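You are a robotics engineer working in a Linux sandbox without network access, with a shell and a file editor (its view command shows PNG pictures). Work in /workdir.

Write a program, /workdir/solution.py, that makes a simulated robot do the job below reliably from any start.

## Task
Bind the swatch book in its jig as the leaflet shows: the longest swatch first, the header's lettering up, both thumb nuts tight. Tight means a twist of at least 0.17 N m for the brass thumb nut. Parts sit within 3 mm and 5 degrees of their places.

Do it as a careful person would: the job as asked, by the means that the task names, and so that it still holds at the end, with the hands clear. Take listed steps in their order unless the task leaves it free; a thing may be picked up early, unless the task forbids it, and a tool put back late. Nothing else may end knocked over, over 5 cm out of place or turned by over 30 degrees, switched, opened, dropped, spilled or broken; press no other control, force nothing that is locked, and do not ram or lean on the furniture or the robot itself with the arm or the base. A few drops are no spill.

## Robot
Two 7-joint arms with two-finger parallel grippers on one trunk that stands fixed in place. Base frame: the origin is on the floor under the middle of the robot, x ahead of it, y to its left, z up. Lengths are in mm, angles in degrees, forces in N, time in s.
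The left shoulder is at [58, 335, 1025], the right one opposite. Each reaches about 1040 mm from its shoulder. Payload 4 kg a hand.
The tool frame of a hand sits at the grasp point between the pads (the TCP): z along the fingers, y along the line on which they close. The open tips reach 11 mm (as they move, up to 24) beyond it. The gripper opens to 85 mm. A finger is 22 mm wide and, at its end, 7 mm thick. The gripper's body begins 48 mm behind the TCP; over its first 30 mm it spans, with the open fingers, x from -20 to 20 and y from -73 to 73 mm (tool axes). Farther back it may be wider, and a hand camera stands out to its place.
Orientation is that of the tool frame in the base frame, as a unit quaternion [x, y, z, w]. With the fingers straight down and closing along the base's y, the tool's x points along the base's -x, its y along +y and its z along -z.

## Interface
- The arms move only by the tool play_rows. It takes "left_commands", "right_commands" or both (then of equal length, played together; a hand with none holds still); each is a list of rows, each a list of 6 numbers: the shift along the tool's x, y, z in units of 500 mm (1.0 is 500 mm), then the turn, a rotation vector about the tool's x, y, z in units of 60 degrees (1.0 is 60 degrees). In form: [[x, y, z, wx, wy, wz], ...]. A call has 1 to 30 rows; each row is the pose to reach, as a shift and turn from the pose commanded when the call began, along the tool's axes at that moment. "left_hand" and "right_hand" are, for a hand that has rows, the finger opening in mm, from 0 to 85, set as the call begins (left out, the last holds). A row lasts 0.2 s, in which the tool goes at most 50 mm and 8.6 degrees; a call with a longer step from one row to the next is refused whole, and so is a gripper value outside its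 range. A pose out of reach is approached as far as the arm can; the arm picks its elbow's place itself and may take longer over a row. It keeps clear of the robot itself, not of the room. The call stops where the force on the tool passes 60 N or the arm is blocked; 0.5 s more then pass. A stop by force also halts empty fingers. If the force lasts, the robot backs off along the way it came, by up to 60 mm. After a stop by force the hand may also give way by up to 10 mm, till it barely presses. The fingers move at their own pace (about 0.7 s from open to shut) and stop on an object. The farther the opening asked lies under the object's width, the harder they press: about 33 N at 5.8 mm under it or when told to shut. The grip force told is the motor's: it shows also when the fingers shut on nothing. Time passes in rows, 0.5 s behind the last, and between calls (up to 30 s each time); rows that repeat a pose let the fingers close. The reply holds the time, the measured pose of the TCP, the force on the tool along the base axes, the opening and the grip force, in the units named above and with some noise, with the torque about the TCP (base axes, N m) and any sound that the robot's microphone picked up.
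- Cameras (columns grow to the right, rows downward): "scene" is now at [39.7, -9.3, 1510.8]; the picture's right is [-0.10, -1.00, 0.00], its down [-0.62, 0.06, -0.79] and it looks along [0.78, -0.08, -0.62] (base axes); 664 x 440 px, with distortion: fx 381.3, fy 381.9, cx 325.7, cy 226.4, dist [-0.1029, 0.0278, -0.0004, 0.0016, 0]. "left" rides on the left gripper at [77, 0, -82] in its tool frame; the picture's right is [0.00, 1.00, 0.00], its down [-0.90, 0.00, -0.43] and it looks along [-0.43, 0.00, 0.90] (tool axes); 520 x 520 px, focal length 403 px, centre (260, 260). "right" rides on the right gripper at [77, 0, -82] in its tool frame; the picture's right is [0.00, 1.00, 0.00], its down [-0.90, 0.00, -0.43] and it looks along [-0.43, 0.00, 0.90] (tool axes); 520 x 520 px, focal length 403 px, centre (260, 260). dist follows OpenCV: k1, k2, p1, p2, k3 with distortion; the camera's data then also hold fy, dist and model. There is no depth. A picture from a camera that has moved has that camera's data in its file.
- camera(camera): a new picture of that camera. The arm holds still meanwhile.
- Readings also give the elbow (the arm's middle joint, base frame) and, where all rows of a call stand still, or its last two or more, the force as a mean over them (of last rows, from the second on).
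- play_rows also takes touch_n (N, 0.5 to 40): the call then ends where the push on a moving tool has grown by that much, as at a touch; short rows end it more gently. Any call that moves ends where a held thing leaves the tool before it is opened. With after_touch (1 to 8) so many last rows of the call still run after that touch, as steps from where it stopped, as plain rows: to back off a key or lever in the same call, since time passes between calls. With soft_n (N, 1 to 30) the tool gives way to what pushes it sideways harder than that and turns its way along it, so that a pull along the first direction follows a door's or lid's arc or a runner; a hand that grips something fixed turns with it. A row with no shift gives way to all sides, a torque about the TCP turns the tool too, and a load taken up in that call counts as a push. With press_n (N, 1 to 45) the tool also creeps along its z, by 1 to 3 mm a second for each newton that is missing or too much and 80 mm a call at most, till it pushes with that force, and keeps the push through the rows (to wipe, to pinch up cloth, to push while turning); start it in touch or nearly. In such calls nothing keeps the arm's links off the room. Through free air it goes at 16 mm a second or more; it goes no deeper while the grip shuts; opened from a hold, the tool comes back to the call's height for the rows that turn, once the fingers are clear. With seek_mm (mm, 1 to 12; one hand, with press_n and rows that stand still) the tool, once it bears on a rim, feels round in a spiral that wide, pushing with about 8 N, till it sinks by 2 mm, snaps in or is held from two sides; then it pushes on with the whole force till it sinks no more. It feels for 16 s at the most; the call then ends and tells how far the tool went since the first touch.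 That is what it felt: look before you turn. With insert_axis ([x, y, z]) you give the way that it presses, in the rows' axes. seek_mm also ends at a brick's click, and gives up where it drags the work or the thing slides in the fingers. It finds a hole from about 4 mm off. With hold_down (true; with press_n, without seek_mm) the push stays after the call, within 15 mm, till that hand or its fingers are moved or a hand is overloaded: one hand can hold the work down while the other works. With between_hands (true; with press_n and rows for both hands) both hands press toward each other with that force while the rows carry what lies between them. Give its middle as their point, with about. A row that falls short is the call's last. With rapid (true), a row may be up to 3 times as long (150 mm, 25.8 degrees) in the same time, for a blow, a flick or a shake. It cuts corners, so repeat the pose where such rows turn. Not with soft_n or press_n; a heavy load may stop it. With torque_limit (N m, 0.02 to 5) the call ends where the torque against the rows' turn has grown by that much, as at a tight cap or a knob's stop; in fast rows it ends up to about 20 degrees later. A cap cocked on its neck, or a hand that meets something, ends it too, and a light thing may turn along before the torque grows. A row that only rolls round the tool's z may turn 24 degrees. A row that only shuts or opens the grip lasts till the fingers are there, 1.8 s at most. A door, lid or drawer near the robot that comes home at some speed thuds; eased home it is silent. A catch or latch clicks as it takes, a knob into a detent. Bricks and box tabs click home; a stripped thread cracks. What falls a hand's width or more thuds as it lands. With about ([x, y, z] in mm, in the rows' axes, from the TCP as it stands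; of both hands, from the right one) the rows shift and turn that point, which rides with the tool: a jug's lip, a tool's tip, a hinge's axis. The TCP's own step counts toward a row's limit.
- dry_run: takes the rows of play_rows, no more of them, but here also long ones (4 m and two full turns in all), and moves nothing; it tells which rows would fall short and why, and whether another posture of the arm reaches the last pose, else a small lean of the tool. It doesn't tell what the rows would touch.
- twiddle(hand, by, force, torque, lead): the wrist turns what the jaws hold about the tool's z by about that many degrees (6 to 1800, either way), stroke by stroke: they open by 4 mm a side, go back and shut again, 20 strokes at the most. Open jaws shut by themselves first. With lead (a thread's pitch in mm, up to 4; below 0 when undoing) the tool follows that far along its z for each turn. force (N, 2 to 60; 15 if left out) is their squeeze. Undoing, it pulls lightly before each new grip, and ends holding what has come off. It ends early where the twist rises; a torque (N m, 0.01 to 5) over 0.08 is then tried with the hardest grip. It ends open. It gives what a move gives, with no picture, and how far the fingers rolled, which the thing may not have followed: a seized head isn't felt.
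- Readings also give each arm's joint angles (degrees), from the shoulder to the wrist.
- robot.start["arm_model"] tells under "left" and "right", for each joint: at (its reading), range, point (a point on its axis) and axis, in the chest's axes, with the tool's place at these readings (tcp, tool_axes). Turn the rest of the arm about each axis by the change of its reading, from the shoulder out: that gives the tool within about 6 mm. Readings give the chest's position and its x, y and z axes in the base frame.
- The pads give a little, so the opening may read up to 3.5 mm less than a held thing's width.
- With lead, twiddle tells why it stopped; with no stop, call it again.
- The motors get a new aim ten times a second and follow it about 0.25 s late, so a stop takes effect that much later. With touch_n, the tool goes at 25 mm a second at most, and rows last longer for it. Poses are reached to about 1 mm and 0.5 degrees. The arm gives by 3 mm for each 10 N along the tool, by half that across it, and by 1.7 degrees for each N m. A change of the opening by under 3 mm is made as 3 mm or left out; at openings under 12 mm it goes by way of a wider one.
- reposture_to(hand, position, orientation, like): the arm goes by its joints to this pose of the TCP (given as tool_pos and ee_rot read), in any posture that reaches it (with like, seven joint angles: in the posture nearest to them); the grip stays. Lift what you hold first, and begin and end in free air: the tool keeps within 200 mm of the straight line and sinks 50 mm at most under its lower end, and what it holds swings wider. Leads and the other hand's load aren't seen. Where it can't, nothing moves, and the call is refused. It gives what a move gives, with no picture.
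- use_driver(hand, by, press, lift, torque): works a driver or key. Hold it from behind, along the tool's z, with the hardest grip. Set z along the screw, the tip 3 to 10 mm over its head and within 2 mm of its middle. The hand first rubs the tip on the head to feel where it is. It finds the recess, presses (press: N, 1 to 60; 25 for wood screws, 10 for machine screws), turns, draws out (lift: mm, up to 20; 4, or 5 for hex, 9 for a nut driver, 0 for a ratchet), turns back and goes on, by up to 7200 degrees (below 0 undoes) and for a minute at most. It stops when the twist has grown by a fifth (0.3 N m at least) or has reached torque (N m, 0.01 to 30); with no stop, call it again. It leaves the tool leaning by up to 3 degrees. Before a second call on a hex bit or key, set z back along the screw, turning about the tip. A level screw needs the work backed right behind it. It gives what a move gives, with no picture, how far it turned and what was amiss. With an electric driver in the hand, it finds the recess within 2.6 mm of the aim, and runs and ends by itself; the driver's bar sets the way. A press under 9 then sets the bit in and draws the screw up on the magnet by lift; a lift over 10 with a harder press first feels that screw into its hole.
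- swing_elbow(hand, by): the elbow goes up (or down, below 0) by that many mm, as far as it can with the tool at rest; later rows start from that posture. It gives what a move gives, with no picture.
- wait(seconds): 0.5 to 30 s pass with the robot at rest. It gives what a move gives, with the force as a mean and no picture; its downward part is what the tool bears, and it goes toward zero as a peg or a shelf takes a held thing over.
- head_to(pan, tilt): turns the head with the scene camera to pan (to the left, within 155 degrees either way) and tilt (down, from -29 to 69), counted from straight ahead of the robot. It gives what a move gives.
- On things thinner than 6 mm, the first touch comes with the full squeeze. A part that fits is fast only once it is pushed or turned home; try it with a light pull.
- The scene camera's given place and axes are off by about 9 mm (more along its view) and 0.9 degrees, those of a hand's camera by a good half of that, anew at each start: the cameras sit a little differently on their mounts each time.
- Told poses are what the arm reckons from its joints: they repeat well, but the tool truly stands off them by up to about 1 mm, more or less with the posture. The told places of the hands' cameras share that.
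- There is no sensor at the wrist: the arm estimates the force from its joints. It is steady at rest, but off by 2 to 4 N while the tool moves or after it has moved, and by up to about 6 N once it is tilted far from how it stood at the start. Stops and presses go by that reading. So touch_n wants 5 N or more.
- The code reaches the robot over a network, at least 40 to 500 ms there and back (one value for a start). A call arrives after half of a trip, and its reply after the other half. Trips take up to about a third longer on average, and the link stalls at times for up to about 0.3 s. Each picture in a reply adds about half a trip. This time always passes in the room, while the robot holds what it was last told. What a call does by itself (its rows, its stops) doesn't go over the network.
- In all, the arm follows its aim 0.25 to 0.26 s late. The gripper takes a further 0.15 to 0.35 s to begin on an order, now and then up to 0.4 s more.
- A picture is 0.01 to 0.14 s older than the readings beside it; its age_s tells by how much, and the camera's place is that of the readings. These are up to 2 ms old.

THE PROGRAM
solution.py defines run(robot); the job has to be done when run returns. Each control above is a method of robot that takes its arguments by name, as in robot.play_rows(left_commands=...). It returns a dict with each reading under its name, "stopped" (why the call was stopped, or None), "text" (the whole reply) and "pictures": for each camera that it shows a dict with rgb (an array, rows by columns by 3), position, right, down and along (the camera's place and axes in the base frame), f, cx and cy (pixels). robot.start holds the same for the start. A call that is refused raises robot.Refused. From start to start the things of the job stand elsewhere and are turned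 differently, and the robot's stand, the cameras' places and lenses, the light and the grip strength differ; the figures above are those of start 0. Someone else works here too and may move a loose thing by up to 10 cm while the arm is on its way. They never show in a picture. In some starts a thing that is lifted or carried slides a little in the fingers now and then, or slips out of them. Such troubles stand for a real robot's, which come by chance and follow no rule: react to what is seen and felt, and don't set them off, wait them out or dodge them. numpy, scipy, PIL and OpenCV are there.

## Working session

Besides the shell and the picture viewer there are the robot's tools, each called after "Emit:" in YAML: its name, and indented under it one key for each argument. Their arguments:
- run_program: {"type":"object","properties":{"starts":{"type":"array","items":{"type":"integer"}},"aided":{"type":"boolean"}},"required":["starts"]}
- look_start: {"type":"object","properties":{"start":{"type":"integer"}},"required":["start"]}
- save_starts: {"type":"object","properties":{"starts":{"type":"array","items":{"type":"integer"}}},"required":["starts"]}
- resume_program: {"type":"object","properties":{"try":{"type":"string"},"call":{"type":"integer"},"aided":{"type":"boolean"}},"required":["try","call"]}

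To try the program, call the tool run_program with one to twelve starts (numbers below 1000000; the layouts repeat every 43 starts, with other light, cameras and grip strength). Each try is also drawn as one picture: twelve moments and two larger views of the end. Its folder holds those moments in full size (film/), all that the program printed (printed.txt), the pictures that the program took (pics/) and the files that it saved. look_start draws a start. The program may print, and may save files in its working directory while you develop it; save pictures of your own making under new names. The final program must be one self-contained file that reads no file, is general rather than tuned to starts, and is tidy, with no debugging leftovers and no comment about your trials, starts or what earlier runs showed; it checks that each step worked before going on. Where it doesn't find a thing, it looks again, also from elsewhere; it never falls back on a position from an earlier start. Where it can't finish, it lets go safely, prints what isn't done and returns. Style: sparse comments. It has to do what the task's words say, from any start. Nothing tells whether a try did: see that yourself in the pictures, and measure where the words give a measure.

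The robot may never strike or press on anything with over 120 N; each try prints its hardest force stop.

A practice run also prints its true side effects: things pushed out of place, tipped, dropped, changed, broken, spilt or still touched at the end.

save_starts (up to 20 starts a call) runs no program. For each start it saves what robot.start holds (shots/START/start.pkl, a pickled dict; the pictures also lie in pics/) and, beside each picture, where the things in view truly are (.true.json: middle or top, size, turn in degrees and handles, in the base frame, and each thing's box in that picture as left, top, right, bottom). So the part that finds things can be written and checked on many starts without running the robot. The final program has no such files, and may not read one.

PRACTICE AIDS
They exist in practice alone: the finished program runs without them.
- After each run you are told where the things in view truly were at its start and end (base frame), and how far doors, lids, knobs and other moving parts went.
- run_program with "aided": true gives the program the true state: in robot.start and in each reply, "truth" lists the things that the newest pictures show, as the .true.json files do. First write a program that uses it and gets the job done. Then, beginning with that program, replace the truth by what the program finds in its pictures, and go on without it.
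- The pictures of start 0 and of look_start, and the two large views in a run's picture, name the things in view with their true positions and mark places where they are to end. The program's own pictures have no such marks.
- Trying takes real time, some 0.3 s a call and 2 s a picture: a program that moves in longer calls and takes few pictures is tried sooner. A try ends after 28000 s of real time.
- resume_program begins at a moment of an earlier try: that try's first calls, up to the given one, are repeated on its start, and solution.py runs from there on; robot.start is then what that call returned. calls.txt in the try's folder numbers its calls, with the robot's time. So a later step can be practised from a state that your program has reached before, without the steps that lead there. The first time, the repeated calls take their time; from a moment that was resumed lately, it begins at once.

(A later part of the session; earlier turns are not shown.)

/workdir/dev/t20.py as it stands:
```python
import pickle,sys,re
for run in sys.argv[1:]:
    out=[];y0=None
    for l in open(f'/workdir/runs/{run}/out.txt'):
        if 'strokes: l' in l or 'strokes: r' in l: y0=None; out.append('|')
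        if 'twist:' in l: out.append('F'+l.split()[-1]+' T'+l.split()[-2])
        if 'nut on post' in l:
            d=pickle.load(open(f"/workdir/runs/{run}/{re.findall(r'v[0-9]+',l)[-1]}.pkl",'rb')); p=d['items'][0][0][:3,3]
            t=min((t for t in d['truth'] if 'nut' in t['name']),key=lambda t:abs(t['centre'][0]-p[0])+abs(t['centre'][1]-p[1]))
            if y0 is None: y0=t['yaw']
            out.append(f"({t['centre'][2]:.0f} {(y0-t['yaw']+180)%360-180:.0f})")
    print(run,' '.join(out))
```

```bash
cd /workdir && cat src/d_arm.py
```

```text
# ---------------------------------------------------------------- the arms

UPPER_ARM, FOREARM, WRIST, REACH = 420.0, 314.0, 309.5, 728.0
LEAST_BEND = 12.0


def attitude(heading, pitch=0.0, roll=0.0):
    """The camera's side faces the heading; with a pitch above 0 the fingers point that way too."""
    return Rot.from_euler('ZXY', [heading, 180 + roll, pitch], degrees=True).as_matrix()


def angles(R, near):
    heading, roll, pitch = Rot.from_matrix(R * [1, -1, -1]).as_euler('ZXY', degrees=True)
    return np.array([near + wrap(heading - near), -pitch, roll])


def pinch(point, heading, pitch, width, depth, back=0.0):
    """The tool's pose with this point between the pads, their lowest corners so much deeper, drawn back so far."""
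    lean = np.radians(abs(pitch))
    inset = depth / (np.sin(lean) + np.cos(lean))
    R = attitude(heading, pitch)
    across = (inset - 11) * np.clip(pitch / 10, -1, 1)
    deep = (depth - (11 - abs(across)) * np.sin(lean)) / np.cos(lean)
    return frame(point - back * np.sign(pitch) * toward(heading) - R @ [across, 0, tip_reach(width) - deep], R)


@functools.lru_cache(maxsize=None)
def hand_points(width):
    z, y = tip_reach(width), width / 2
    half = np.vstack([grid(span(11, 5.5), (y, y + 7), z - np.array([0, 5, 10, 18, 28, 38])),
                      grid((-8, 8), (y + 13,), (z - 12, z - 25)), grid((-14, 14), (y + 22,), (z - 38,)),
                      grid((-20, 20), (50, 73), (-35, -48, -78)), grid((-20, 0, 20), (0, 12, 25), (-48,)),
                      grid((-45, 45), (0, 30), (-90, -140, -200)), grid((60, 97), (0, 25), (-65, -100))])
    return np.vstack([half, half * [1, -1, 1]])


def distance(P, T, half, corner=0.0):
    """From points to a box with rounded upright corners."""
    q = abs((P - T[:3, 3]) @ T[:3, :3]) - half
    side = q[:, :2] + corner
    d = np.stack([np.linalg.norm(np.maximum(side, 0), axis=1) + np.minimum(side.max(1), 0) - corner, q[:, 2]], 1)
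    return np.min(np.linalg.norm(np.maximum(d, 0), axis=1) + np.minimum(d.max(1), 0))


class Arm:
    def __init__(self, robot, side):
        self.robot, self.side, self.last = robot, side, robot.start
        self.sign = 1 if side == 'left' else -1
        self.shoulder = np.array(robot.start['chest position']) + [60, 330 * self.sign, 0]
        self.park = frame([500, 600 * self.sign, 1030], attitude(30 * self.sign))
        self.eye = inv(self.tool) @ View(robot.start['pictures'][side]).cam
        self.held = self.taken_at = None
        self.floor = 900.0
        self.ground = None
        self.resync(self.azimuth(self.tool[:3, 3]) - self.sign * self.read('joint angles')[6])

    def read(self, name):
        return self.last[f'{self.side}_{name}']

    @property
    def tool(self):
        return frame(self.read('tool_pos'), Rot.from_quat(self.read('ee_rot')).as_matrix())

    @property
    def aim(self):
        return frame(self.state[:3], attitude(*self.state[3:]))

    def azimuth(self, p):
        return bearing(p - self.shoulder)

    def state_of(self, T):
        return np.r_[T[:3, 3], angles(T[:3, :3], self.azimuth(T[:3, 3]))]

    def resync(self, heading=None):
        """Takes the measured pose for the commanded one, with the hand wound about as far as the heading says."""
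        T = self.tool
        self.state = np.r_[T[:3, 3], angles(T[:3, :3], self.state[3] if heading is None else heading)]

    def stretch(self, T):
        return np.linalg.norm(apply(T, -WRIST * UP) - self.shoulder)

    def bend(self, T):
        """How far the hand is bent down from the forearm, with the elbow up. Near 0 the wrist may turn over."""
        wrist, far = apply(T, -WRIST * UP) - self.shoulder, np.clip(self.stretch(T), 200, REACH)
        slope = np.arccos((FOREARM ** 2 + far ** 2 - UPPER_ARM ** 2) / (2 * FOREARM * far)) - np.arcsin(unit(wrist)[2])
        return -np.degrees(np.arcsin(T[:3, 2] @ (np.sin(slope) * toward(bearing(wrist)) + np.cos(slope) * UP)))

    def strain(self, T):
        return max(self.stretch(T) - 700, 0) / 45 + max(LEAST_BEND - self.bend(T), 0) / 8

    def overreach(self, wrist):
        """How much too far from the shoulder the wrist is on the level; below 0, how much too near."""
        rise = wrist[2] - self.shoulder[2]
        near = max(110 + np.sqrt(max(FOREARM ** 2 - (406 - rise) ** 2, 0)), 280)
        out = gap(wrist, self.shoulder)
        return out - min(max(out, near), np.sqrt(max(REACH ** 2 - rise ** 2, 0)))

    def reaches(self, T, lift=60.0):
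        wrist = T[:3, 3] - WRIST * T[:3, 2]
        wound = wrap(bearing(T[:3, 0] - T[:3, 2] * T[2, 0] / min(T[2, 2], -0.1)) - self.azimuth(wrist))
        return abs(wound) < 150 and wrist[0] > 230 and not self.overreach(wrist) and not self.overreach(wrist + lift * UP)

    def line(self, a, b, step=45.0, turn=8.0):
        n = max(1, int(np.ceil(max(np.linalg.norm(b[:3] - a[:3]) / step, np.linalg.norm(b[3:] - a[3:]) / turn))))
        return [a + (b - a) * k / n for k in range(1, n + 1)]

    def within_reach(self, state):
        wrist = state[:3] - WRIST * attitude(*state[3:])[:, 2]
        over = self.overreach(wrist)
        return state - np.r_[toward(self.azimuth(wrist)) * (over - np.clip(over, -2, 2)), 0, 0, 0]

    def rows(self, states):
        back = inv(self.aim)
        steps = [back @ frame(s[:3], attitude(*s[3:])) for s in states]
        return {f'{self.side}_commands': [[*T[:3, 3] / 500, *Rot.from_matrix(T[:3, :3]).as_rotvec(degrees=True) / 60]
                                          for T in steps]}

    def play(self, states, opening=None, free=True, **options):
        """Plays the rows; True if they ran to their end. Only a touch that was asked for may end them early."""
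        if opening is not None:
            options[f'{self.side}_hand'] = float(opening)
        for i in range(0, len(states), 30):
            part = states[i:i + 30]
            self.last = self.robot.play_rows(**self.rows(part), **options)
            stopped = self.last['stopped'] or ('out of reach' in self.last['text'] and 'a pose was out of reach')
            if stopped:
                note('stop', self.side, [l for l in self.last['text'].split('\n') if 'stop' in l or 'reach' in l])  #D
                self.resync()
            else:
                self.state = part[-1]
                if free:
                    self.state = (self.state + np.r_[self.tool[:3, 3], angles(self.tool[:3, :3], self.state[3])]) / 2
            if self.held and not self.holds():
                raise Trouble('it slipped out of the fingers')
            if stopped and 'touch_n' not in options:
                raise Trouble(stopped)
            if stopped:
                return False
        return True

    def holds(self):
        if self.held and self.read('width') < self.held - 4.5:
            self.held = None
        return self.held is not None

    def move(self, T, step=45.0, turn=8.0, **options):
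        return self.play(self.line(self.state, self.state_of(T), step, turn), **options)

    def kept_bent(self, state):
        while abs(state[4]) > 2 and self.bend(frame(state[:3], attitude(*state[3:]))) < LEAST_BEND:
            state = state + [0, 0, 6, 0, -2 * np.sign(state[4]), 0]
        return state

    def route(self, a, b):
        """Up to the safe height, across, and down."""
        start, end = (s + np.r_[0, 0, max(self.floor - s[2], 0), 0, 0, 0] for s in (a, b))
        return [a, start, *(self.kept_bent(s) for s in [start] + self.line(start, end, 200.0, 30.0)), end, b]

    def untangle(self):
        """Takes a wrist that has turned over back to its usual side: through straight, then half round the forearm."""
        note('untangle', self.side, self.read('joint angles'), self.bend(self.tool))  #D
        here, high = self.state, self.state + [0, 0, max(self.floor + 100 - self.state[2], 1), 0, 0, 0]
        self.play(self.path([here, high]))
        wrist, fingers = apply(self.aim, -WRIST * UP), self.aim[:3, 2]
        forearm = unit(wrist - self.read('elbow'))
        hinge = unit(np.cross(forearm, fingers))
        inward = np.cross(forearm, hinge) * np.sign(hinge @ (self.shoulder - wrist))
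        straight = Rot.from_rotvec(-hinge * np.arccos(forearm @ fingers)).as_matrix() @ self.aim[:3, :3]
        stops = [self.state]
        for a in np.radians(range(0, 181, 15)):
            R = Rot.from_rotvec(20 * (np.sin(a) * inward - np.cos(a) * hinge), degrees=True).as_matrix() @ straight
            stops.append(np.r_[wrist + WRIST * R[:, 2], angles(R, stops[-1][3])])
        self.play(self.path(stops + [high, here], 25.0))
        note('untangled', self.read('joint angles'), vec(inv(self.aim) @ self.tool))  #D

    def keep_posture(self):
        if self.bend(self.tool) > LEAST_BEND - 3:
            if self.read('joint angles')[5] < 0 and self.state[2] > self.floor - 20:
                self.untangle()
            self.raise_elbow()

    def raise_elbow(self):
        """The elbow drifts round the line from shoulder to wrist; this swings it back to the top."""
        axis = unit(apply(self.tool, -WRIST * UP) - self.shoulder)
        out, up = (v - axis * (v @ axis) for v in (self.read('elbow') - self.shoulder, UP))
        rise = (unit(up) * np.linalg.norm(out) - out)[2]
        if unit(out) @ unit(up) < 0.9 and rise > 8:
            note('swing', self.side, np.degrees(np.arccos(unit(out) @ unit(up))), rise, self.read('joint angles'))  #D
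            self.last = self.robot.swing_elbow(hand=self.side, by=float(rise))
            note('swung', self.read('elbow'), self.read('joint angles'), vec(inv(self.aim) @ self.tool), self.last['text'].split('\n')[-1])  #D
            self.resync()

    def path(self, stops, step=45.0):
        """Rows through these states, bent so as to stay in reach."""
        bent = [self.within_reach(s) for a, b in zip(stops, stops[1:]) if np.linalg.norm(b - a) > 0.01
                for s in self.line(a, b, 0.85 * step, 7.5) + [b]] or stops[-1:]
        return [s for a, b in zip(stops[:1] + bent, bent) for s in self.line(a, b, step)]

    def travel(self, T, opening=None):
        self.keep_posture()
        stops = self.route(self.state, self.state_of(T))
        legs = [stops[:3], stops[2:]] if stops[2][2] > stops[1][2] else [stops]
        for states in map(self.path, legs):
            for part in np.array_split(states, len(states) // 16 + 1):
                self.play(self.line(self.state, part[0]) + list(part[1:]), opening)
                self.keep_posture()

    def could_visit(self, poses):
        states = [self.state]
        for T in poses:
            states += self.route(states[-1], self.state_of(T))[1:]
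        dense = [self.within_reach(s) for a, b in zip(states, states[1:]) if np.linalg.norm(b - a) > 0.01
                 for s in self.line(a, b, 300.0, 45.0)]
        try:
            reply = self.robot.dry_run(**self.rows(dense[:30]))
        except self.robot.Refused:
            return True
        note('dry', reply['text'][:400])  #D
        return 'short by' not in reply['text']

    def place_exactly(self, T):
        self.move(T, 15.0, 4.0)
        for _ in range(4):
            self.rest()
            if gap(self.tool[:3, 3], T[:3, 3]) < 0.25:
                break
            self.move(T)

    def rest(self):
        self.last = self.robot.wait(seconds=0.5)

    def set_fingers(self, opening):
        self.play([self.state], opening, free=False)

    def picture(self):
        v = View(self.robot.camera(camera=self.side)['pictures'][self.side])
        v.cam, v.arm = self.tool @ self.eye, self
        return v.without([apply(self.tool, hull) for hull in finger_hulls(self.read('width'))])

    def calibrate(self):
        shots = []
        for opening in (25, 85):
            self.set_fingers(opening)
            self.rest()
            shots.append((View(self.robot.camera(camera=self.side)['pictures'][self.side]), self.read('width')))
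        eye = find_camera(shots, self.eye)
        if eye is not None:
            self.eye = eye
        return eye is not None

    def viewpoint(self, target, far, heading=None, pitch=25):
        """A pose in reach from which the camera looks at the target, or None."""
        straight = self.azimuth(target)
        heading = straight if heading is None else heading
        ray = unit(self.eye[:3, :3] @ [0, -0.08, 1])
        choices = itertools.product(range(-15, 61, 5), (0, 0.25, 0.5, 0.75, 1))
        for lean, share in sorted(choices, key=lambda c: abs(c[0] - pitch) + 30 * c[1]):
            R = attitude(heading + share * wrap(straight - heading), lean)
            back = max(far, (self.floor + (R @ self.eye[:3, 3])[2] - target[2]) / -(R @ ray)[2])
            T = frame(target - R @ (ray * back + self.eye[:3, 3]), R)
            if self.reaches(T, 0) and self.bend(T) > LEAST_BEND:
                return T
        return None
```

```bash
cd /workdir && cat src/e_job.py && cat dev/hook.py && sed -n 1,72p src/a_geom.py
```

```text
# ---------------------------------------------------------------- the job

PLATE_OPENING, NUT_SIZE, NUT_OPENING = 68, 25, 38
SQUEEZE, HARD_SQUEEZE = 7.0, 11.0
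TIGHT = 0.17


class Job:
    def __init__(self, robot):
        self.robot = robot
        self.left, self.right = self.arms = [Arm(robot, 'left'), Arm(robot, 'right')]
        self.calibrated = set()
        self.board = self.book = None
        self.views = []
        self.loose, self.risers, self.nuts = {}, None, []
        self.stack, self.capped, self.twists, self.lifted = [], [], [], set()
        self.stale = True

    # ------------------------------------------------------------ looking

    def use(self, arm):
        """Parks the other arm."""
        other = self.left if arm is self.right else self.right
        if gap(other.state, other.park[:3, 3]) > 20:
            other.travel(other.park)
        return arm

    def look(self, target, far, arm=None, **how):
        for arm in [arm] if arm else sorted(self.arms, key=lambda a: gap(a.shoulder, target)):
            T = arm.viewpoint(target, far, **how)
            if T is not None:
                self.use(arm).travel(T, 85)
                if arm not in self.calibrated and arm.calibrate():
                    self.calibrated.add(arm)
                return [arm.picture()] if arm in self.calibrated else []
        return []

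    def sight_board(self):
        for arm in self.arms:
            arm.travel(arm.park)
        shifts = grid(span(300, 12), span(480, 12), [0])
        for head in (None, (0, 45), (25, 45), (-25, 45)):
            if head:
                self.robot.head_to(pan=head[0], tilt=head[1])
            v = View(self.robot.camera(camera='scene')['pictures']['scene'])
            T, score = max((find_patch([v], BOARD, level([700, 0, z], 90), shifts, span(20, 10), 16)
                            for z in range(650, 900, 50)), key=lambda found: found[1])
            if score > 0.6:
                return T
        raise Trouble('the jig is not to be seen')

    def sweep(self, board, places):
        """Pictures from above of these places on the jig, one arm after the other."""
        targets = sorted(apply(board, [[*p, 0] for p in places]), key=lambda t: -round(t[1] / 80))
        return [v for t in targets for v in self.look(t, 310, heading=0)]

    def survey(self, wide=False):
        board = self.sight_board() if self.board is None else self.board
        if self.board is None:
            for arm in self.arms:
                arm.floor = board[2, 3] + 150
        places = [(along, across) for along in (285, 95, -95, -285) for across in (0, 150)]
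        if wide:
            places += [(along, across) for along in (380, 190, 0, -190, -380) for across in (-110, 75, 280)]
            places += [(along, across) for along in (470, -470) for across in (-20, 150)]
        self.views = views = self.sweep(board, places)
        if self.board is None:
            board = find_board(views, board)
            self.book = None if board is None else find_back(views, board)
            if self.book is None:
                raise Trouble('the jig with the back in it was not made out')
            for arm in self.arms:
                arm.floor = board[2, 3] + 100
            self.inspect_book(deep=3)
            self.board = board = raised(board, self.book[2, 3] - BACK.thick - board[2, 3])
        P = apply(board, grid(span(330, 10), span(140, 10), [0]))
        for arm in self.arms:
            seen = [v.colour(P)[v.sees(P)] for v in views if v.arm is arm]
            if seen:
                arm.ground = np.median(np.vstack(seen), 0)
        self.loose = find_plates(views, board, [p for p in PLATES if p not in self.stack])
        if self.risers is None:
            self.risers = [bar for p, T in self.loose.items() for bar in p.risers(T)]
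        self.nuts = []
        for v in views:
            for place in self.brass_in(v):
                if all(gap(place, T[:3, 3]) > 18 for T in self.nuts):
                    self.nuts.append(frame(place))
        self.stale = False
        note('survey', vec(board), vec(self.book), {p.length: vec(T) for p, T in self.loose.items()}, [T[:3, 3] for T in self.nuts])  #D

    def find_posts(self, views, within=4, deep=0):
        """Updates the book's pose, which has a little play in the jig."""
        def edges(eye):
            return post_edges(eye, self.height)

        T = snap(views, edges, self.book, grid(span(within, within / 8), span(within, within / 8), span(deep, 1)))
        T = fit(each(views, edges), T, [2, 2, deep + 0.01, 0.01, 0.01, 1], (5, 3, 2, 1.5))
        quality = min(support(views, lambda eye: post_edges(eye, self.height, [c]), T) for c in HOLES)
        note('posts', vec(inv(self.book) @ T), T[2, 3], quality, v=views[-1], draw=[(T, edges)])  #D
        if quality > 0.45:
            self.book = T
        return quality > 0.45

    def inspect_book(self, deep=0):
        targets = apply(self.book, [[0, -30, 30], [0, 40, 30]])
        views = self.look(targets[0], 170)
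        if views:
            views += self.look(targets[1], 170, views[0].arm)
        if not (views and any(self.find_posts(views, within, deep) for within in (4, 16))):
            raise Trouble('the posts were not made out')

    def brass_in(self, v):
        """Places of loose nuts in this view."""
        hulls = [h for i in self.capped for z in (9, 16) for h in nut_hulls(self.book @ frame(HOLES[i] + (self.height + z) * UP))]
        hulls += [p.hull(T) for p, T in self.loose.items()]
        places = []
        for p in find_brass(v.without(hulls), v.arm.ground, self.board[2, 3] + 8):
            ray = (v.on_plane(v.project(p), self.board[2, 3] + z) for z in range(60, -4, -1))
            places.append(next((q for q in ray if q[2] < self.ground_under(q) + 10.5), p))
        return [p for p in places if np.all(abs(apply(inv(self.board), p)[:2]) < [520, 400])]

    def ground_under(self, p):
        boxes = [BOARD.box(self.board)] + self.layers()
        tops = [T[2, 3] + half[2] for T, half in boxes if np.all(abs(apply(inv(T), p))[:2] < half[:2] + 3)]
        return max(tops, default=self.board[2, 3] - BOARD.thick)

    def find(self, present):
        """Looks over the bench, and again more widely, till present() holds."""
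        if self.stale or not present():
            self.survey()
        if not present():
            self.survey(wide=True)
        if not present():
            raise Trouble('it is not to be seen')

    # ------------------------------------------------------------ room for the hand

    @property
    def height(self):
        return sum(p.thick for p in self.stack)

    def layers(self):
        tops = np.cumsum([0] + [p.thick for p in self.stack])
        return [p.box(raised(self.book, z)) for p, z in zip([BACK] + self.stack, tops)]

    def obstacles(self, skip=None):
        boxes = self.layers() + self.risers
        boxes += [(BACK.box(self.book)[0] @ frame([x, y, 0]), np.array([*half, 4])) for x, y, half in STOPS]
        boxes += [(self.book @ frame(c + POST_HEIGHT / 2 * UP), np.array([3, 3, POST_HEIGHT / 2]), 3) for c in HOLES]
        boxes += [(self.book @ frame(HOLES[i] + (self.height + 10) * UP), np.array([12.5, 12.5, 10]), 12.5) for i in self.capped]
        boxes += [p.box(T) for p, T in self.loose.items() if p is not skip]
        boxes += [(T @ frame(-UP), np.array([14, 14, 9]), 14) for T in self.nuts if T is not skip]
        return boxes

    def room(self, tool, opening, size, boxes):
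        """How near the hand comes to things as it shuts; below 0 if it meets the bench or the jig."""
        P = apply(tool, np.vstack([hand_points(opening), hand_points(size)]))
        P = P[P[:, 2] < self.board[2, 3] + 85]
        if not len(P):
            return 50.0
        if P[:, 2].min() < self.board[2, 3] - BOARD.thick - 0.8 or distance(P, *BOARD.box(raised(self.board, -0.8), 10)) < 0:
            return -1.0
        return min(distance(P, *box) for box in boxes)

    def free_spots(self, half):
        """Places on the bench before the jig that the pictures show to be bare so far round."""
        for wide in (False, True):
            if wide:
                self.survey(wide=True)
            spots = []
            for across, along in itertools.product((205, 235, 265), span(240, 40)):
                T = self.board @ frame([along, across + half[1], -BOARD.thick])
                P = apply(T, grid(span(half[0] + 20, 4), span(half[1] + 20, 4), [0]))
                bare, seen = np.ones(len(P), bool), np.zeros(len(P), bool)
                for v in self.views:
                    d, shown = v.colour(P) - v.arm.ground, v.sees(P)
                    bare &= ~shown | (d[:, 0] - d[:, 2] < -0.3)
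                    seen |= shown
                if seen.mean() > 0.95 and bare.mean() > 0.998:
                    spots.append(T)
            if spots:
                return spots
        raise Trouble('there is no bare place to set it down')

    def first_feasible(self, plans, poses):
        for plan in sorted(plans, key=lambda plan: plan[0])[:40:3]:
            if self.use(plan[1]).could_visit(poses(plan)):
                return plan[1:]
        return None

    # ------------------------------------------------------------ taking and leaving

    def take(self, arm, tool, opening, size):
        arm.move(raised(tool, 16), 20.0, opening=opening)
        arm.move(tool, 3.0, touch_n=9)
        if arm.tool[2, 3] - tool[2, 3] > 3:
            raise Trouble('the fingers met something')
        arm.set_fingers(size - SQUEEZE)
        if not size - 3.5 < arm.read('width') < size + 3:
            raise Trouble('the fingers did not get it')
        arm.held, arm.taken_at = size, tool
        arm.move(raised(arm.aim, 12), 4.0)
        arm.move(raised(arm.aim, max(arm.floor - 15 - arm.state[2], 10)), 20.0)

    def let_go(self, arm, opening, lift=60):
        arm.held = None
        arm.set_fingers(opening)
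        arm.move(raised(arm.aim, 12), 6.0)
        arm.play(arm.path([arm.state, arm.state + [0, 0, lift - 12, 0, 0, 0]], 28.0))

    def set_down(self, arm, tool, opening):
        arm.travel(raised(tool, 30))
        arm.move(tool, 3.0, touch_n=7)
        self.let_go(arm, opening)

    def recover(self):
        """Puts back whatever is in the fingers and lifts the hands clear."""
        self.stale = True
        for arm in self.arms:
            arm.rest()
            arm.resync()
            if arm.holds():
                arm.move(raised(arm.aim, max(arm.floor - arm.state[2], 1)), 6.0)
                arm.travel(raised(arm.taken_at, 120))
                arm.move(raised(arm.taken_at, 1), 4.0, touch_n=7)
            if arm.held or arm.state[2] < arm.floor - 5:
                self.let_go(arm, min(85, arm.read('width') + 12), max(arm.floor - arm.state[2], 20))



# ---- development only
import pickle, time, traceback
np.set_printoptions(precision=2, suppress=True, linewidth=250)
_N = dict(k=0, robot=None, f=None, views=[])
def vec(M): return np.r_[M[:3,3],Rot.from_matrix(M[:3,:3]).as_rotvec(degrees=True)]
class Spy:
    def __init__(s, r): s.r = r; s.start = r.start; s.Refused = r.Refused; s.n = 0; s.t = 0; s.truth = None; s.log = []
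    def __getattr__(s, name):
        def call(**k):
            s.n += 1
            rep = getattr(s.r, name)(**k); s.t = rep.get('time', s.t)
            if name == 'camera': s.truth = rep.get('truth')
            for l in rep['text'].split('\n'):
                if l.startswith('sound') or 'microphone' in l: note('SOUND', l)
            return rep
        return call
def note(tag, *a, v=None, draw=None):
    R = _N['robot']
    if R is None: return
    txt = ' '.join(f'{x:.2f}' if isinstance(x, float) else str(x).replace('\n', '').replace('array', '') for x in a)
    if v is not None:
        _N['k'] += 1; txt += f" [v{_N['k']}]"
        items = [(T, e(v.eye(T))) for T, e in draw if T is not None]
        pickle.dump(dict(tag=tag, rgb=v.rgb.astype(np.uint8), cam=v.cam, free=v.free, f=v.f, c=v.c, items=items, truth=R.truth, tool=v.arm.tool, ground=v.arm.ground, width=v.arm.read('width')), open(f"v{_N['k']}.pkl", 'wb'))
    _N['f'].write(f'{R.n} t{R.t:.0f} {tag}: {txt}\n'); _N['f'].flush()
_run = run
def run(robot):
    _N['robot'] = Spy(robot); _N['f'] = open('out.txt', 'w')
    try: _run(_N['robot'])
    except Exception:
        _N['f'].write(traceback.format_exc()); _N['f'].flush(); print(traceback.format_exc()[-400:])
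"""Binds the swatch book: four swatches by length, the header, then two thumb nuts."""
import copy
import functools
import itertools

import cv2
import numpy as np
from scipy.spatial.transform import Rotation as Rot

# The parts, in mm. A plate's frame lies on its top face midway between the holes, x toward the bound end.
UP = np.array([0.0, 0.0, 1.0])


class Trouble(Exception):
    pass


# ---------------------------------------------------------------- geometry

def frame(p=(0, 0, 0), R=np.eye(3)):
    T = np.eye(4)
    T[:3, :3], T[:3, 3] = R, p
    return T


def level(p, yaw=0.0):
    return frame(p, Rot.from_euler('z', yaw, degrees=True).as_matrix())


def nudge(d):
    return frame(d[:3], Rot.from_rotvec(d[3:], degrees=True).as_matrix())


def apply(T, P):
    return np.asarray(P, float) @ T[:3, :3].T + T[:3, 3]


def inv(T):
    return np.linalg.inv(T)


def unit(v):
    return v / np.maximum(np.linalg.norm(v, axis=-1, keepdims=True), 1e-9)


def bearing(v):
    return np.degrees(np.arctan2(v[1], v[0]))


def toward(yaw):
    return np.array([np.cos(np.radians(yaw)), np.sin(np.radians(yaw)), 0.0])


def wrap(a):
    return (a + 180) % 360 - 180


def tilt(T):
    return np.degrees(np.arccos(np.clip(T[2, 2], -1, 1)))


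def levelled(T):
    return level(T[:3, 3], bearing(T[:3, 0]))


def raised(T, by):
    return frame(by * UP) @ T


def gap(a, b):
    return float(np.linalg.norm(np.subtract(a[:2], b[:2])))
```

```bash
cd /workdir && cat src/f_plates.py && ls runs | tail -20 && cat runs/027*/out.txt | cut -c1-400
```

```text
    # ------------------------------------------------------------ swatches and header

    def plate_plans(self, plate, goals, ways=(0,), limit=125):
        """Grips that reach the plate and a goal, as (cost, arm, grip in the plate's frame, the plate's pose, goal)."""
        boxes = self.obstacles(plate)
        T = self.loose[plate]
        poses = [T, T @ level((0, 0, 0), 180)] if plate is HEADER else [T]
        plans = []
        for T, way, s, pitch in itertools.product(poses, ways, range(25, min(plate.length - 14, limit), 10), range(0, 61, 5)):
            for under in (5, 3, 1, -0.8):
                grip = pinch(np.array([plate.head - s, 0, 0]), way, pitch, plate.width, plate.thick + under)
                options = [(arm, G) for arm in self.arms if arm.reaches(T @ grip) for G in goals if arm.reaches(G @ grip)]
                room = self.room(T @ grip, PLATE_OPENING, plate.width, boxes) if options else 0
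                if room > 1.5 and (under < 0 or self.room(raised(T @ grip, -2), PLATE_OPENING, plate.width, boxes) > 0):
                    cost = ((s - 33 - plate.length / 4) / 40) ** 2 + ((pitch - 30) / 20) ** 2 + 10 / room - under / 4
                    plans += [(cost + arm.strain(T @ grip) + arm.strain(G @ grip) + tilt(G) / 4, arm, grip, T, G) for arm, G in options]
                    break
        return plans

    def choose(self, plans):
        return self.first_feasible(plans, lambda plan: [pose @ plan[2] for pose in plan[3:]])

    def seat(self, plate):
        return raised(self.book, self.height + plate.thick)

    def approaches(self, plate):
        """The plate on the posts; their play allows a slight roll, which lets an arm reach farther."""
        rolls = np.degrees(0.42 / plate.thick) * np.array([0, -0.5, 0.5, -1, 1])
        return [raised(self.book, self.height) @ nudge([0, 0, 0, roll, 0, 0]) @ level(plate.thick * UP, turn)
                for roll in rolls for turn in ((0, 180) if plate is HEADER else (0,))]

    def take_plate(self, plate, arm, grip, T):
        self.use(arm).travel(raised(T @ grip, 70), 85)
        v = arm.picture()
        now = refit_plate([v], plate, snap([v], plate.rough, T, grid(span(6, 1), span(6, 1), [0])))
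        note('hover', plate.name, vec(inv(T) @ now), support([v], plate.edges, now), v=v, draw=[(now, plate.edges)])  #D
        if support([v], plate.rough, now) < 0.55 or gap(now[:3, 3], T[:3, 3]) > 8:
            raise Trouble('it is no longer where it was')
        if plate is HEADER and support([v], plate.marks, now) < 0.4:
            raise Trouble('its lettering is not up')
        self.take(arm, now @ grip, PLATE_OPENING, plate.width)
        del self.loose[plate]

    def plate_in_hand(self, arm, plate, hold):
        """The plate's pose in the tool frame, given the last known one, and the view that shows it."""
        def quality(T):
            return support([v], plate.edges, T)

        arm.rest()
        v = arm.picture()
        known = arm.tool @ hold
        tries = [fit_plate([v], plate, known, [3, 1, 2, 0.5, 2, 2], reach) for reach in (2, 12)]
        if max(map(quality, tries)) < 0.86:
            pivot = frame(apply(arm.tool, [0, 0, 14]), known[:3, :3])
            for swing in span(24, 3):
                start = pivot @ nudge([0, 0, 0, 0, swing, 0]) @ inv(pivot) @ known
                start = snap([v], plate.edges, start, grid(span(12, 1), [0], span(8, 2)) @ start[:3, :3].T)
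                tries.append(fit_plate([v], plate, start, [3, 1, 3, 1, 4, 2], 3))
        T = max(tries, key=lambda T: quality(T) - tilt(inv(known) @ T) / 200)
        note('hand', plate.name, vec(inv(known) @ T), quality(T), support([v], plate.marks, T), v=v, draw=[(T, plate.edges)])  #D
        if quality(T) < 0.5:
            raise Trouble('it is not made out in the fingers')
        return inv(arm.tool) @ T, v

    def thread_on(self, plate, arm, hold, goal):
        """Brings the holes over the posts and lowers the plate till the finger tips are just above the stack."""
        def tool_for(z, shift=(0, 0, 0)):
            return frame(shift) @ raised(self.book, z + plate.thick) @ turned @ inv(hold)

        turned = inv(self.seat(plate)) @ goal
        for attempt in range(5):
            side = self.book[:3, 1] * np.sign(self.book[:3, 1] @ (arm.shoulder - self.book[:3, 3]))
            ahead = (self.book @ turned)[:3, 0]
            lead = apply(inv(hold), [0, 0, 20])[0] - HOLES[1, 0]
            shift = side * (44 + 4 * attempt) - ahead * max(lead + 35, 10)
            if attempt == 0:
                arm.travel(tool_for(POST_HEIGHT + 16, shift))
            else:
                arm.move(tool_for(POST_HEIGHT + 16, shift), 20.0, 4.0)
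            hold, v = self.plate_in_hand(arm, plate, hold)
            if not self.find_posts([v.without([plate.hull(arm.tool @ hold)], 4)], within=4 + 2 * attempt):
                continue
            arm.move(tool_for(POST_HEIGHT + 12), 15.0, 4.0)
            hold, _ = self.plate_in_hand(arm, plate, hold)
            arm.place_exactly(tool_for(POST_HEIGHT + 3))
            note('over', vec(inv(tool_for(POST_HEIGHT + 3)) @ arm.tool), arm.read('contact_force'))  #D
            arm.move(tool_for(POST_HEIGHT - 8), 1.5, free=False, touch_n=7)
            hold, _ = self.plate_in_hand(arm, plate, hold)
            holes = apply(inv(self.book) @ arm.tool @ hold, HOLES - plate.thick * UP)
            note('entered', holes, arm.read('contact_force'))  #D
            if holes[:, 2].max() < POST_HEIGHT - 3.5:
                tips = apply(inv(self.book) @ arm.tool, hand_points(plate.width))[:, 2].min()
                end = raised(arm.aim, self.height + 1.5 - min(tips, holes[:, 2].min()))
                arm.move(end, 4.0, free=False, touch_n=10)
                note('lowered', vec(inv(end) @ arm.tool), arm.read('contact_force'))  #D
                return
            arm.move(raised(arm.aim, POST_HEIGHT + 16 - holes[:, 2].min()), 5.0)
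        raise Trouble('the holes did not go over the posts')

    def is_seated(self, plate, views):
        G = self.seat(plate)
        T = max((fit_plate(views, plate, G @ frame(s), [1, 1, 1.5, 0.3, 0.5, 0.5], 2)
                 for s in grid(span(2, 1), span(2, 1), [0])), key=lambda T: support(views, plate.edges, T))
        off = inv(G) @ T
        note('seated', plate.name, vec(off), support(views, plate.edges, T), support(views, plate.marks, T), v=views[0], draw=[(T, plate.edges)])  #D
        return (support(views, plate.edges, T) > 0.6 and gap(off[:3, 3], (0, 0)) < 5 and abs(off[2, 3]) < 3.5
                and tilt(T) < 2)

    def press_home(self, plate):
        """Pushes a plate that hangs on the posts down, with a finger on each side of them."""
        tools = [self.seat(plate) @ pinch(0 * UP, way, pitch, 30, -1) for way in (0, 180) for pitch in range(20, 51, 5)]
        plans = [(k, arm, tool) for k, tool in enumerate(tools) for arm in self.arms if arm.reaches(tool)]
        for arm, tool in filter(None, [self.first_feasible(plans, lambda plan: plan[2:])]):
            arm.travel(raised(tool, 60), 30)
            arm.move(tool, 4.0, touch_n=10)
            arm.move(raised(tool, 60), 10.0)

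    def shift_plate(self, plate):
        """Sets the plate down on the bench where a hand can take it well."""
        start = self.loose[plate]
        spots = [raised(T, plate.thick) @ frame([plate.length / 2 - plate.head, 0, 0])
                 for T in self.free_spots((plate.length / 2, plate.width / 2 + 15))]
        goals = [G for G in spots if gap(G[:3, 3], start[:3, 3]) > 30]
        for G in sorted(goals, key=lambda G: abs(G[1, 3] - self.book[1, 3] + 60) + 2 * (self.book[0, 3] - G[0, 3]))[:12]:
            plan = self.choose(self.plate_plans(plate, [G], (0, 180), plate.length))
            if plan:
                arm, grip, T, G = plan
                self.take_plate(plate, arm, grip, T)
                self.set_down(arm, raised(G, 2) @ grip, PLATE_OPENING)
                self.loose[plate] = G
                return
        raise Trouble('it is out of reach')

    def lay(self, plate):
        if self.stale:
            self.survey()
        if plate not in self.lifted or not self.lies_on_posts(plate):
            self.carry_to_book(plate)
        self.loose.pop(plate, None)
        self.stack.append(plate)

    def lies_on_posts(self, plate):
        """For a plate that has left the fingers: whether it is in its place, if need be after a push."""
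        if plate in self.loose and gap(self.loose[plate][:3, 3], self.book[:3, 3]) > 4:
            return False
        self.inspect_book()
        for push in (False, True):
            if push:
                self.press_home(plate)
            views = self.look(apply(self.book, [(plate.head + plate.tail) / 2, 0, self.height]), 240)
            if views and self.is_seated(plate, views) and contrast(views, self.seat(plate), plate.sides[2]) > 0.05:
                return True
        return False

    def carry_to_book(self, plate):
        self.find(lambda: plate in self.loose)
        plan = self.choose(self.plate_plans(plate, self.approaches(plate)))
        if not plan:
            self.shift_plate(plate)
            plan = self.choose(self.plate_plans(plate, self.approaches(plate)))
        if not plan:
            raise Trouble('it is out of reach')
        arm, grip, T, G = plan
        note('plan', plate.name, arm.side, vec(grip)[:3], angles(grip[:3, :3], 0), tilt(G), arm.bend(T @ grip))  #D
        self.take_plate(plate, arm, grip, T)
        self.lifted.add(plate)
        self.thread_on(plate, arm, inv(grip), G)
        self.let_go(arm, PLATE_OPENING, 70)
        arm.rest()
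        if not self.is_seated(plate, [arm.picture()]):
            raise Trouble('it does not lie flat on the stack')

019_start16
019_start18
019_start19
019_start2
019_start3
019_start45
019_start5
019_start7
019_start8
020_start18
021_start3
022_start3
023_start3
024_start3
025_start0
025_start12
025_start45
025_start8
026_start45
027_start45
46 t859 relax: 15 6 [-0.01 -0.   -0.   -0.  ] [0.03 0.02 0.01 0.01] first [-0.05 -0.02  0.    0.02 -0.04  0.01  0.01  0.02] end [ 0.07  0.   -0.01 -0.04 -0.04 -0.07  0.09 -0.02] (-90.0, 788.0)
110 t944 relax: 15 6 [0.08 0.02 0.02 0.01] [0.04 0.04 0.04 0.04] first [0.03 0.1  0.11 0.01 0.12 0.08 0.15 0.09 0.1  0.07 0.01 0.05] end [-0.16 -0.1   0.06  0.    0.03  0.01 -0.3  -0.11 -0.16  0.07  0.06 -0.16] (-90.0, 788.0)
174 t1028 relax: 15 6 [ 0.08  0.03  0.01 -0.01] [0.04 0.02 0.03 0.03] first [0.04 0.05 0.08 0.03 0.05 0.1  0.08 0.08 0.1  0.18 0.14 0.07] end [ 0.06 -0.01  0.02  0.1   0.18  0.17 -0.01 -0.01 -0.29 -0.16 -0.14 -0.07] (-90.0, 788.0)
238 t1114 relax: 0 6 [0.08 0.04 0.03 0.01] [0.05 0.04 0.04 0.02] first [0.   0.06 0.09 0.08 0.12 0.16 0.11 0.01 0.09 0.12 0.01 0.16] end [ 0.05  0.12  0.18  0.06  0.07 -0.04  0.11  0.2   0.06  0.15  0.22  0.15] (-91.0, 788.0)
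272 t1161 relax: 15 16 [0.08 0.02 0.   0.01] [0.05 0.03 0.06 0.04] first [0.04 0.02 0.14 0.16 0.04 0.08] end [ 0.06 -0.08  0.13  0.    0.04  0.  ] (-91.0, 788.0)
```

```bash
cd /workdir && python dev/t20.py 025_start0 025_start12 025_start45 025_start8; grep -h "twist\|torque" runs/016_start*/out.txt | cut -c1-150 | head -20; ls runs/025_start8 | grep -v pkl; grep -n "" runs/025_start8/calls.txt | sed -n 400,410p | cut -c1-250; ls dev
```

```text
025_start0 | (806 0) (802 120) F31.20 T0.18 (800 20) F31.80 T0.19 (800 26) F32.70 T0.29 (800 33) | (806 0) (802 118) F29.80 T0.21 (800 24)
025_start12 | (806 0) F25.60 T0.10 (802 19) F25.50 T0.10 (800 138) F25.90 T0.17 (800 14) | (806 0) (802 -41) F26.30 T0.06 (800 19) F25.60 T0.15 (800 23) F25.60 T0.12 (800 27) F25.70 T0.24 (800 29)
025_start45 | (806 0) (802 -42) F23.10 T0.12 (800 11) F22.30 T0.12 (800 16) F22.60 T0.16 (800 19) | (806 0) (802 -40) F22.80 T0.19 (800 18) F22.90 T0.20 (800 22) F23.10 T0.18 (800 26)
025_start8 | (806 0) (802 118) F54.60 T0.31 (800 30) | (806 0) (802 121) F54.00 T0.26 (800 39)
377 t657 twiddle: [679.9   75.7  820.7  -22.84  -0.22  -0.05] ['time: 657.3', 'fingers rolled: 0.0', 'strokes: 2', 'stopped: the twist at the wrist ro
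538 t1008 twiddle: [680.4   18.8  821.   -37.45  -0.29   0.14] ['time: 1007.6', 'fingers rolled: 5.0', 'strokes: 2', 'stopped: the twist at the wrist 
427 t731 twiddle: [679.6  126.3  821.6  -22.37  -0.29   0.29] ['time: 731.4', 'fingers rolled: 1.0', 'strokes: 2', 'stopped: the twist at the wrist ro
657 t1172 twiddle: [679.5   69.7  822.4  -25.07  -0.25   0.06] ['time: 1171.7', 'fingers rolled: 1.0', 'strokes: 2', 'stopped: the twist at the wrist 
321 t538 twiddle: [679.5  -26.6  821.6   24.24  -0.09   0.14] ['time: 538.4', 'fingers rolled: 1.0', 'strokes: 2', 'stopped: the twist at the wrist ro
627 t1205 twiddle: [679.5  -83.2  822.2   18.3    0.04   0.23] ['time: 1205.2', 'fingers rolled: 1.0', 'strokes: 2', 'stopped: the twist at the wrist 
calls.txt
film
film.png
out.txt
pics
printed.txt
solution.py
400:400 637.2 s play_rows
401:401 638.5 s play_rows
402:402 642.3 s play_rows
403:403 643.3 s play_rows
404:404 646.2 s play_rows
405:405 647.6 s play_rows
406:406 651.4 s play_rows
407:407 652.5 s play_rows
408:408 655.7 s play_rows
409:409 656.6 s play_rows
410:410 657.4 s play_rows
build.sh
data.py
e1.py
e2.py
e3.py
e4.py
e5.py
e6.py
eyes.pkl
fake.py
hook.py
lib.py
mont.py
motion0.py
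motion1.py
mounts.pkl
mounts2.pkl
nl.sh
reach.py
show.py
sub.py
sum.sh
surveys.py
t1.py
t10.py
t11.py
t12.py
t13.py
t14.py
t15.py
t16.py
t17.py
t18.py
t19.py
t2.py
t20.py
t21.py
t3.py
t4.py
t5.py
t6.py
t7.py
t8.py
t9.py
x_flip.py
x_grip.py
x_nut.py
x_nuts.py
x_twist.py
```

```bash
cd /workdir && for r in 025_start0 025_start12 025_start45 025_start8 016_start3 016_start18 016_start45; do echo $r; grep "nut on post\|strokes: [lr]" runs/$r/out.txt | sed 's/  */ /g; s/nut on post://' | cut -c1-80; done; grep -n "def nut_edges" -A28 src/*.py | cut -c1-200; cat dev/show.py
```

```text
025_start0
257 t404 strokes: left 20 40.31 -79.69
260 t406  [ 0.11 0.02 47.78] 0.90 [v39]
306 t513  [ 0.32 0.31 43.81] 0.90 [v40]
406 t674  [-1.2 0.16 41.77] 0.88 [v41]
482 t778  [-1.37 -0.17 41.79] 0.87 [v42]
558 t879  [-1. -1.03 41.44] 0.88 [v43]
614 t965 strokes: left 30 36.35 -83.65
617 t967  [ 0.04 0.59 47. ] 0.87 [v51]
663 t1078  [-0.45 1.48 43.38] 0.90 [v52]
759 t1233  [ 0.53 -0.26 40.12] 0.88 [v53]
025_start12
254 t348 strokes: right 15 92.39 -47.61
261 t362  [-0.11 0.46 45.74] 0.90 [v39]
361 t516  [-0.12 0.69 41.31] 0.88 [v40]
433 t600  [-0.04 0.97 39.65] 0.86 [v41]
505 t684  [ 0.17 -1.06 39.52] 0.87 [v42]
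556 t758 strokes: right 15 87.77 -52.23
562 t772  [ 0.4 0.2 46.77] 0.91 [v50]
608 t879  [ 0. 0.21 43.31] 0.88 [v51]
700 t1012  [ 0.67 -0.02 41.33] 0.86 [v52]
772 t1095  [ 0.78 0.12 41.4 ] 0.90 [v53]
844 t1179  [ 0.52 0.3 41.06] 0.87 [v54]
916 t1263  [ 0.8 -0.11 41.92] 0.86 [v55]
025_start45
252 t367 strokes: right 15 96.19 -43.81
255 t371  [-0.45 0.2 46.24] 0.93 [v39]
301 t483  [-0.47 1.49 42.67] 0.93 [v40]
385 t604  [-0.73 -0.04 40.74] 0.91 [v41]
457 t693  [-0.29 -0.52 40.41] 0.95 [v42]
529 t783  [-0.53 1.06 40.4 ] 0.94 [v43]
575 t852 strokes: right 15 91.83 -48.17
582 t867  [-0.51 0.41 47.38] 0.93 [v51]
628 t980  [-0.38 1.56 43.29] 0.92 [v52]
720 t1122  [-0.82 -0.42 41.42] 0.92 [v53]
792 t1211  [-0.9 0.55 40.93] 0.93 [v54]
864 t1301  [-0.15 -0.25 41.41] 0.92 [v55]
025_start8
320 t456 strokes: left 15 44.08 -75.92
323 t459  [ 0.79 0.37 46.09] 0.94 [v41]
369 t566  [ 0.62 1.18 43.24] 0.94 [v42]
465 t707  [ 1.11 -1.26 40.97] 0.91 [v43]
519 t778 strokes: left 25 40.04 -79.96
526 t794  [ 0.57 -0.7 47.44] 0.89 [v51]
572 t898  [ 0.58 0.3 44.15] 0.89 [v52]
672 t1048  [ 0.27 -0.78 41.5 ] 0.88 [v53]
016_start3
340 t512 strokes: left 15 51.78 -88.22
343 t515  [ 0.45 0.6 46.59] 0.93 [v41]
390 t630  [ 0.26 0.89 43.71] 0.89 [v42]
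431 t735  [ 0.77 1.13 40.87] 0.94 [v43]
558 t931 strokes: left 15 47.18 -92.82
564 t943  [ 0.72 1.06 46.08] 0.93 [v55]
611 t1054  [ 0.5 2.52 42.68] 0.86 [v56]
640 t1122  [ 0.8 0.3 40.8] 0.86 [v57]
661 t1175  [ 0.64 0.39 40.57] 0.85 [v58]
016_start18
287 t427 strokes: left 15 47.61 -92.39
293 t438  [ 0.48 -0.17 46.98] 0.91 [v41]
340 t554  [-0.15 0.04 43.63] 0.90 [v42]
381 t661  [ 0.72 -0.57 41.71] 0.94 [v43]
438 t754 strokes: left 15 43.33 -96.67
445 t769  [ 0.3 0.29 46.57] 0.89 [v53]
492 t884  [ 0.34 1.3 42.73] 0.82 [v54]
521 t955  [-0.04 -0.69 41.62] 0.86 [v55]
542 t1011  [-0.23 -0.3 42.2 ] 0.91 [v56]
016_start45
239 t333 strokes: right 15 96.22 -43.78
245 t345  [-1.27 0.71 46.7 ] 0.92 [v39]
292 t459  [-1.28 2.2 42.83] 0.96 [v40]
325 t542  [-2.06 0.18 40.85] 0.92 [v41]
377 t615 strokes: right 15 91.75 -48.25
384 t629  [-0.42 0.87 46.35] 0.92 [v49]
431 t744  [-0.79 1.43 42.76] 0.92 [v50]
460 t811  [-0.86 0.86 40.59] 0.94 [v51]
481 t866  [-0.48 -0.24 40.48] 0.92 [v52]
502 t913  [ 0.55 0.37 40.55] 0.92 [v53]
523 t959  [-0.64 0.56 40.7 ] 0.95 [v54]
544 t1006  [-0.15 1.25 40.53] 0.95 [v55]
565 t1052  [-0.76 1.05 40.67] 0.92 [v56]
586 t1107 strokes: right 15 91.75 -48.25
589 t1109  [-0.32 -0.08 40.74] 0.92 [v57]
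610 t1157  [-0.29 0.13 40.51] 0.92 [v58]
631 t1209  [-0.57 -0.07 40.56] 0.92 [v59]
src/b_vision.py:117:def nut_edges(eye):
src/b_vision.py-118-    """A nut's frame lies in the middle of its knurled disc; the collar points down."""
src/b_vision.py-119-    rings = [(12.05, 5, 48), (12.25, -4.6, 32), (3.3, 5, 24), (3.3, -9, 32), (6.8, -8.8, 24)]
src/b_vision.py-120-    E = np.vstack([circle(z * UP, r, n) for r, z, n in rings]
src/b_vision.py-121-                  + [flanks(0 * UP, 12.5, -4, 4, eye, 1.2), flanks(0 * UP, 7, -8.5, -5.5, eye, 1.0)])
src/b_vision.py-122-    Q = E[:, None, :3] + unit(eye - E[:, :3])[:, None] * np.arange(1, 26, 1.5)[:, None]
src/b_vision.py-123-    r, z = np.hypot(Q[..., 0], Q[..., 1]), Q[..., 2]
src/b_vision.py-124-    return E[~np.any((r > 3.32) & ((r < 11.8) & (abs(z) < 4.8) | (r < 6.5) & (z < 0) & (z > -8.6)), 1)]
src/b_vision.py-125-
src/b_vision.py-126-
src/b_vision.py-127-def tip_reach(width):
src/b_vision.py-128-    """How far the finger tips stand beyond the TCP."""
src/b_vision.py-129-    return np.sqrt(57.5 ** 2 - (width / 2 - 5.5) ** 2) - 33
src/b_vision.py-130-
src/b_vision.py-131-
src/b_vision.py-132-def finger_edges(width):
src/b_vision.py-133-    z, E = tip_reach(width), []
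src/b_vision.py-134-    for s in (1, -1):
src/b_vision.py-135-        y = s * width * 0.502
src/b_vision.py-136-        E += [segment([x, y + s * out, z - 35.5], [x, y + s * out, z - 6], 1.5) for x, out in ((11, 6.6), (11, 1.45), (-11, 0))]
src/b_vision.py-137-        E += [segment([-6, y, z], [6, y, z], 1.0), segment([11, y + 2 * s, z - 37.6], [11, y + 6 * s, z - 37.6], 1.0)]
src/b_vision.py-138-    return np.vstack(E)
src/b_vision.py-139-
src/b_vision.py-140-
src/b_vision.py-141-def finger_hulls(width):
src/b_vision.py-142-    z, y = tip_reach(width), width / 2
src/b_vision.py-143-    pad = np.vstack([grid((-11, 11), (y, y + 7), (z, z - 38)), grid((-8, 8), (y + 13,), (z - 10, z - 38))])
src/b_vision.py-144-    links = np.vstack([grid((-14, 14), (y + 1, y + 22), (z - 36,)), grid((-20, 20), (10, 73), (-30, -48))])
src/b_vision.py-145-    return [hull * [1, s, 1] for hull in (pad, links) for s in (1, -1)]
from lib import *
# show.py cols zoom half run:k,k ...
cols,k,half=int(sys.argv[1]),int(sys.argv[2]),int(sys.argv[3]); ims=[]
for a in sys.argv[4:]:
    r,ks=a.split(':')
    for n in ks.split(','):
        v=loadv(r,n); items=[(T,E,(0,255,0)) for T,E in v.d['items']]
        c=np.mean(v.project(apply(items[0][0],items[0][1][:,:3])),0) if items else np.array([260,260])
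        im=draw(v,items,k,(c,half) if half else None).copy(); cv2.putText(im,f"{r[4:]} {n} {v.d['tag']}",(4,16),0,.55,(255,255,255),1); ims.append(im)
sheet(ims,cols)
```

```bash
cd /workdir && cat dev/x_grip.py | head -30; grep -l "grip:" runs/*/out.txt | head; for f in $(grep -l "grip:" runs/*/out.txt | head -3); do echo $f; grep "grip:" $f | cut -c1-260 | head -8; done; cat dev/sub.py
```

```text
def _run(robot):
    r=robot.play_rows(left_commands=[[0]*6]*8,right_commands=[[0]*6]*8,left_hand=0,right_hand=0)
    print(r['left_finger_force'],r['right_finger_force'])
def sub(path, a, b):
    path='/workdir/src/'+path
    s=open(path).read(); assert s.count(a)==1, (path,s.count(a),a); open(path,'w').write(s.replace(a,b))
def between(path, a, b, new):
    """replace from the start of a up to (not including) b"""
    path='/workdir/src/'+path
    s=open(path).read(); i=s.index(a); j=s.index(b,i) if b else len(s); open(path,'w').write(s[:i]+new+s[j:])
```

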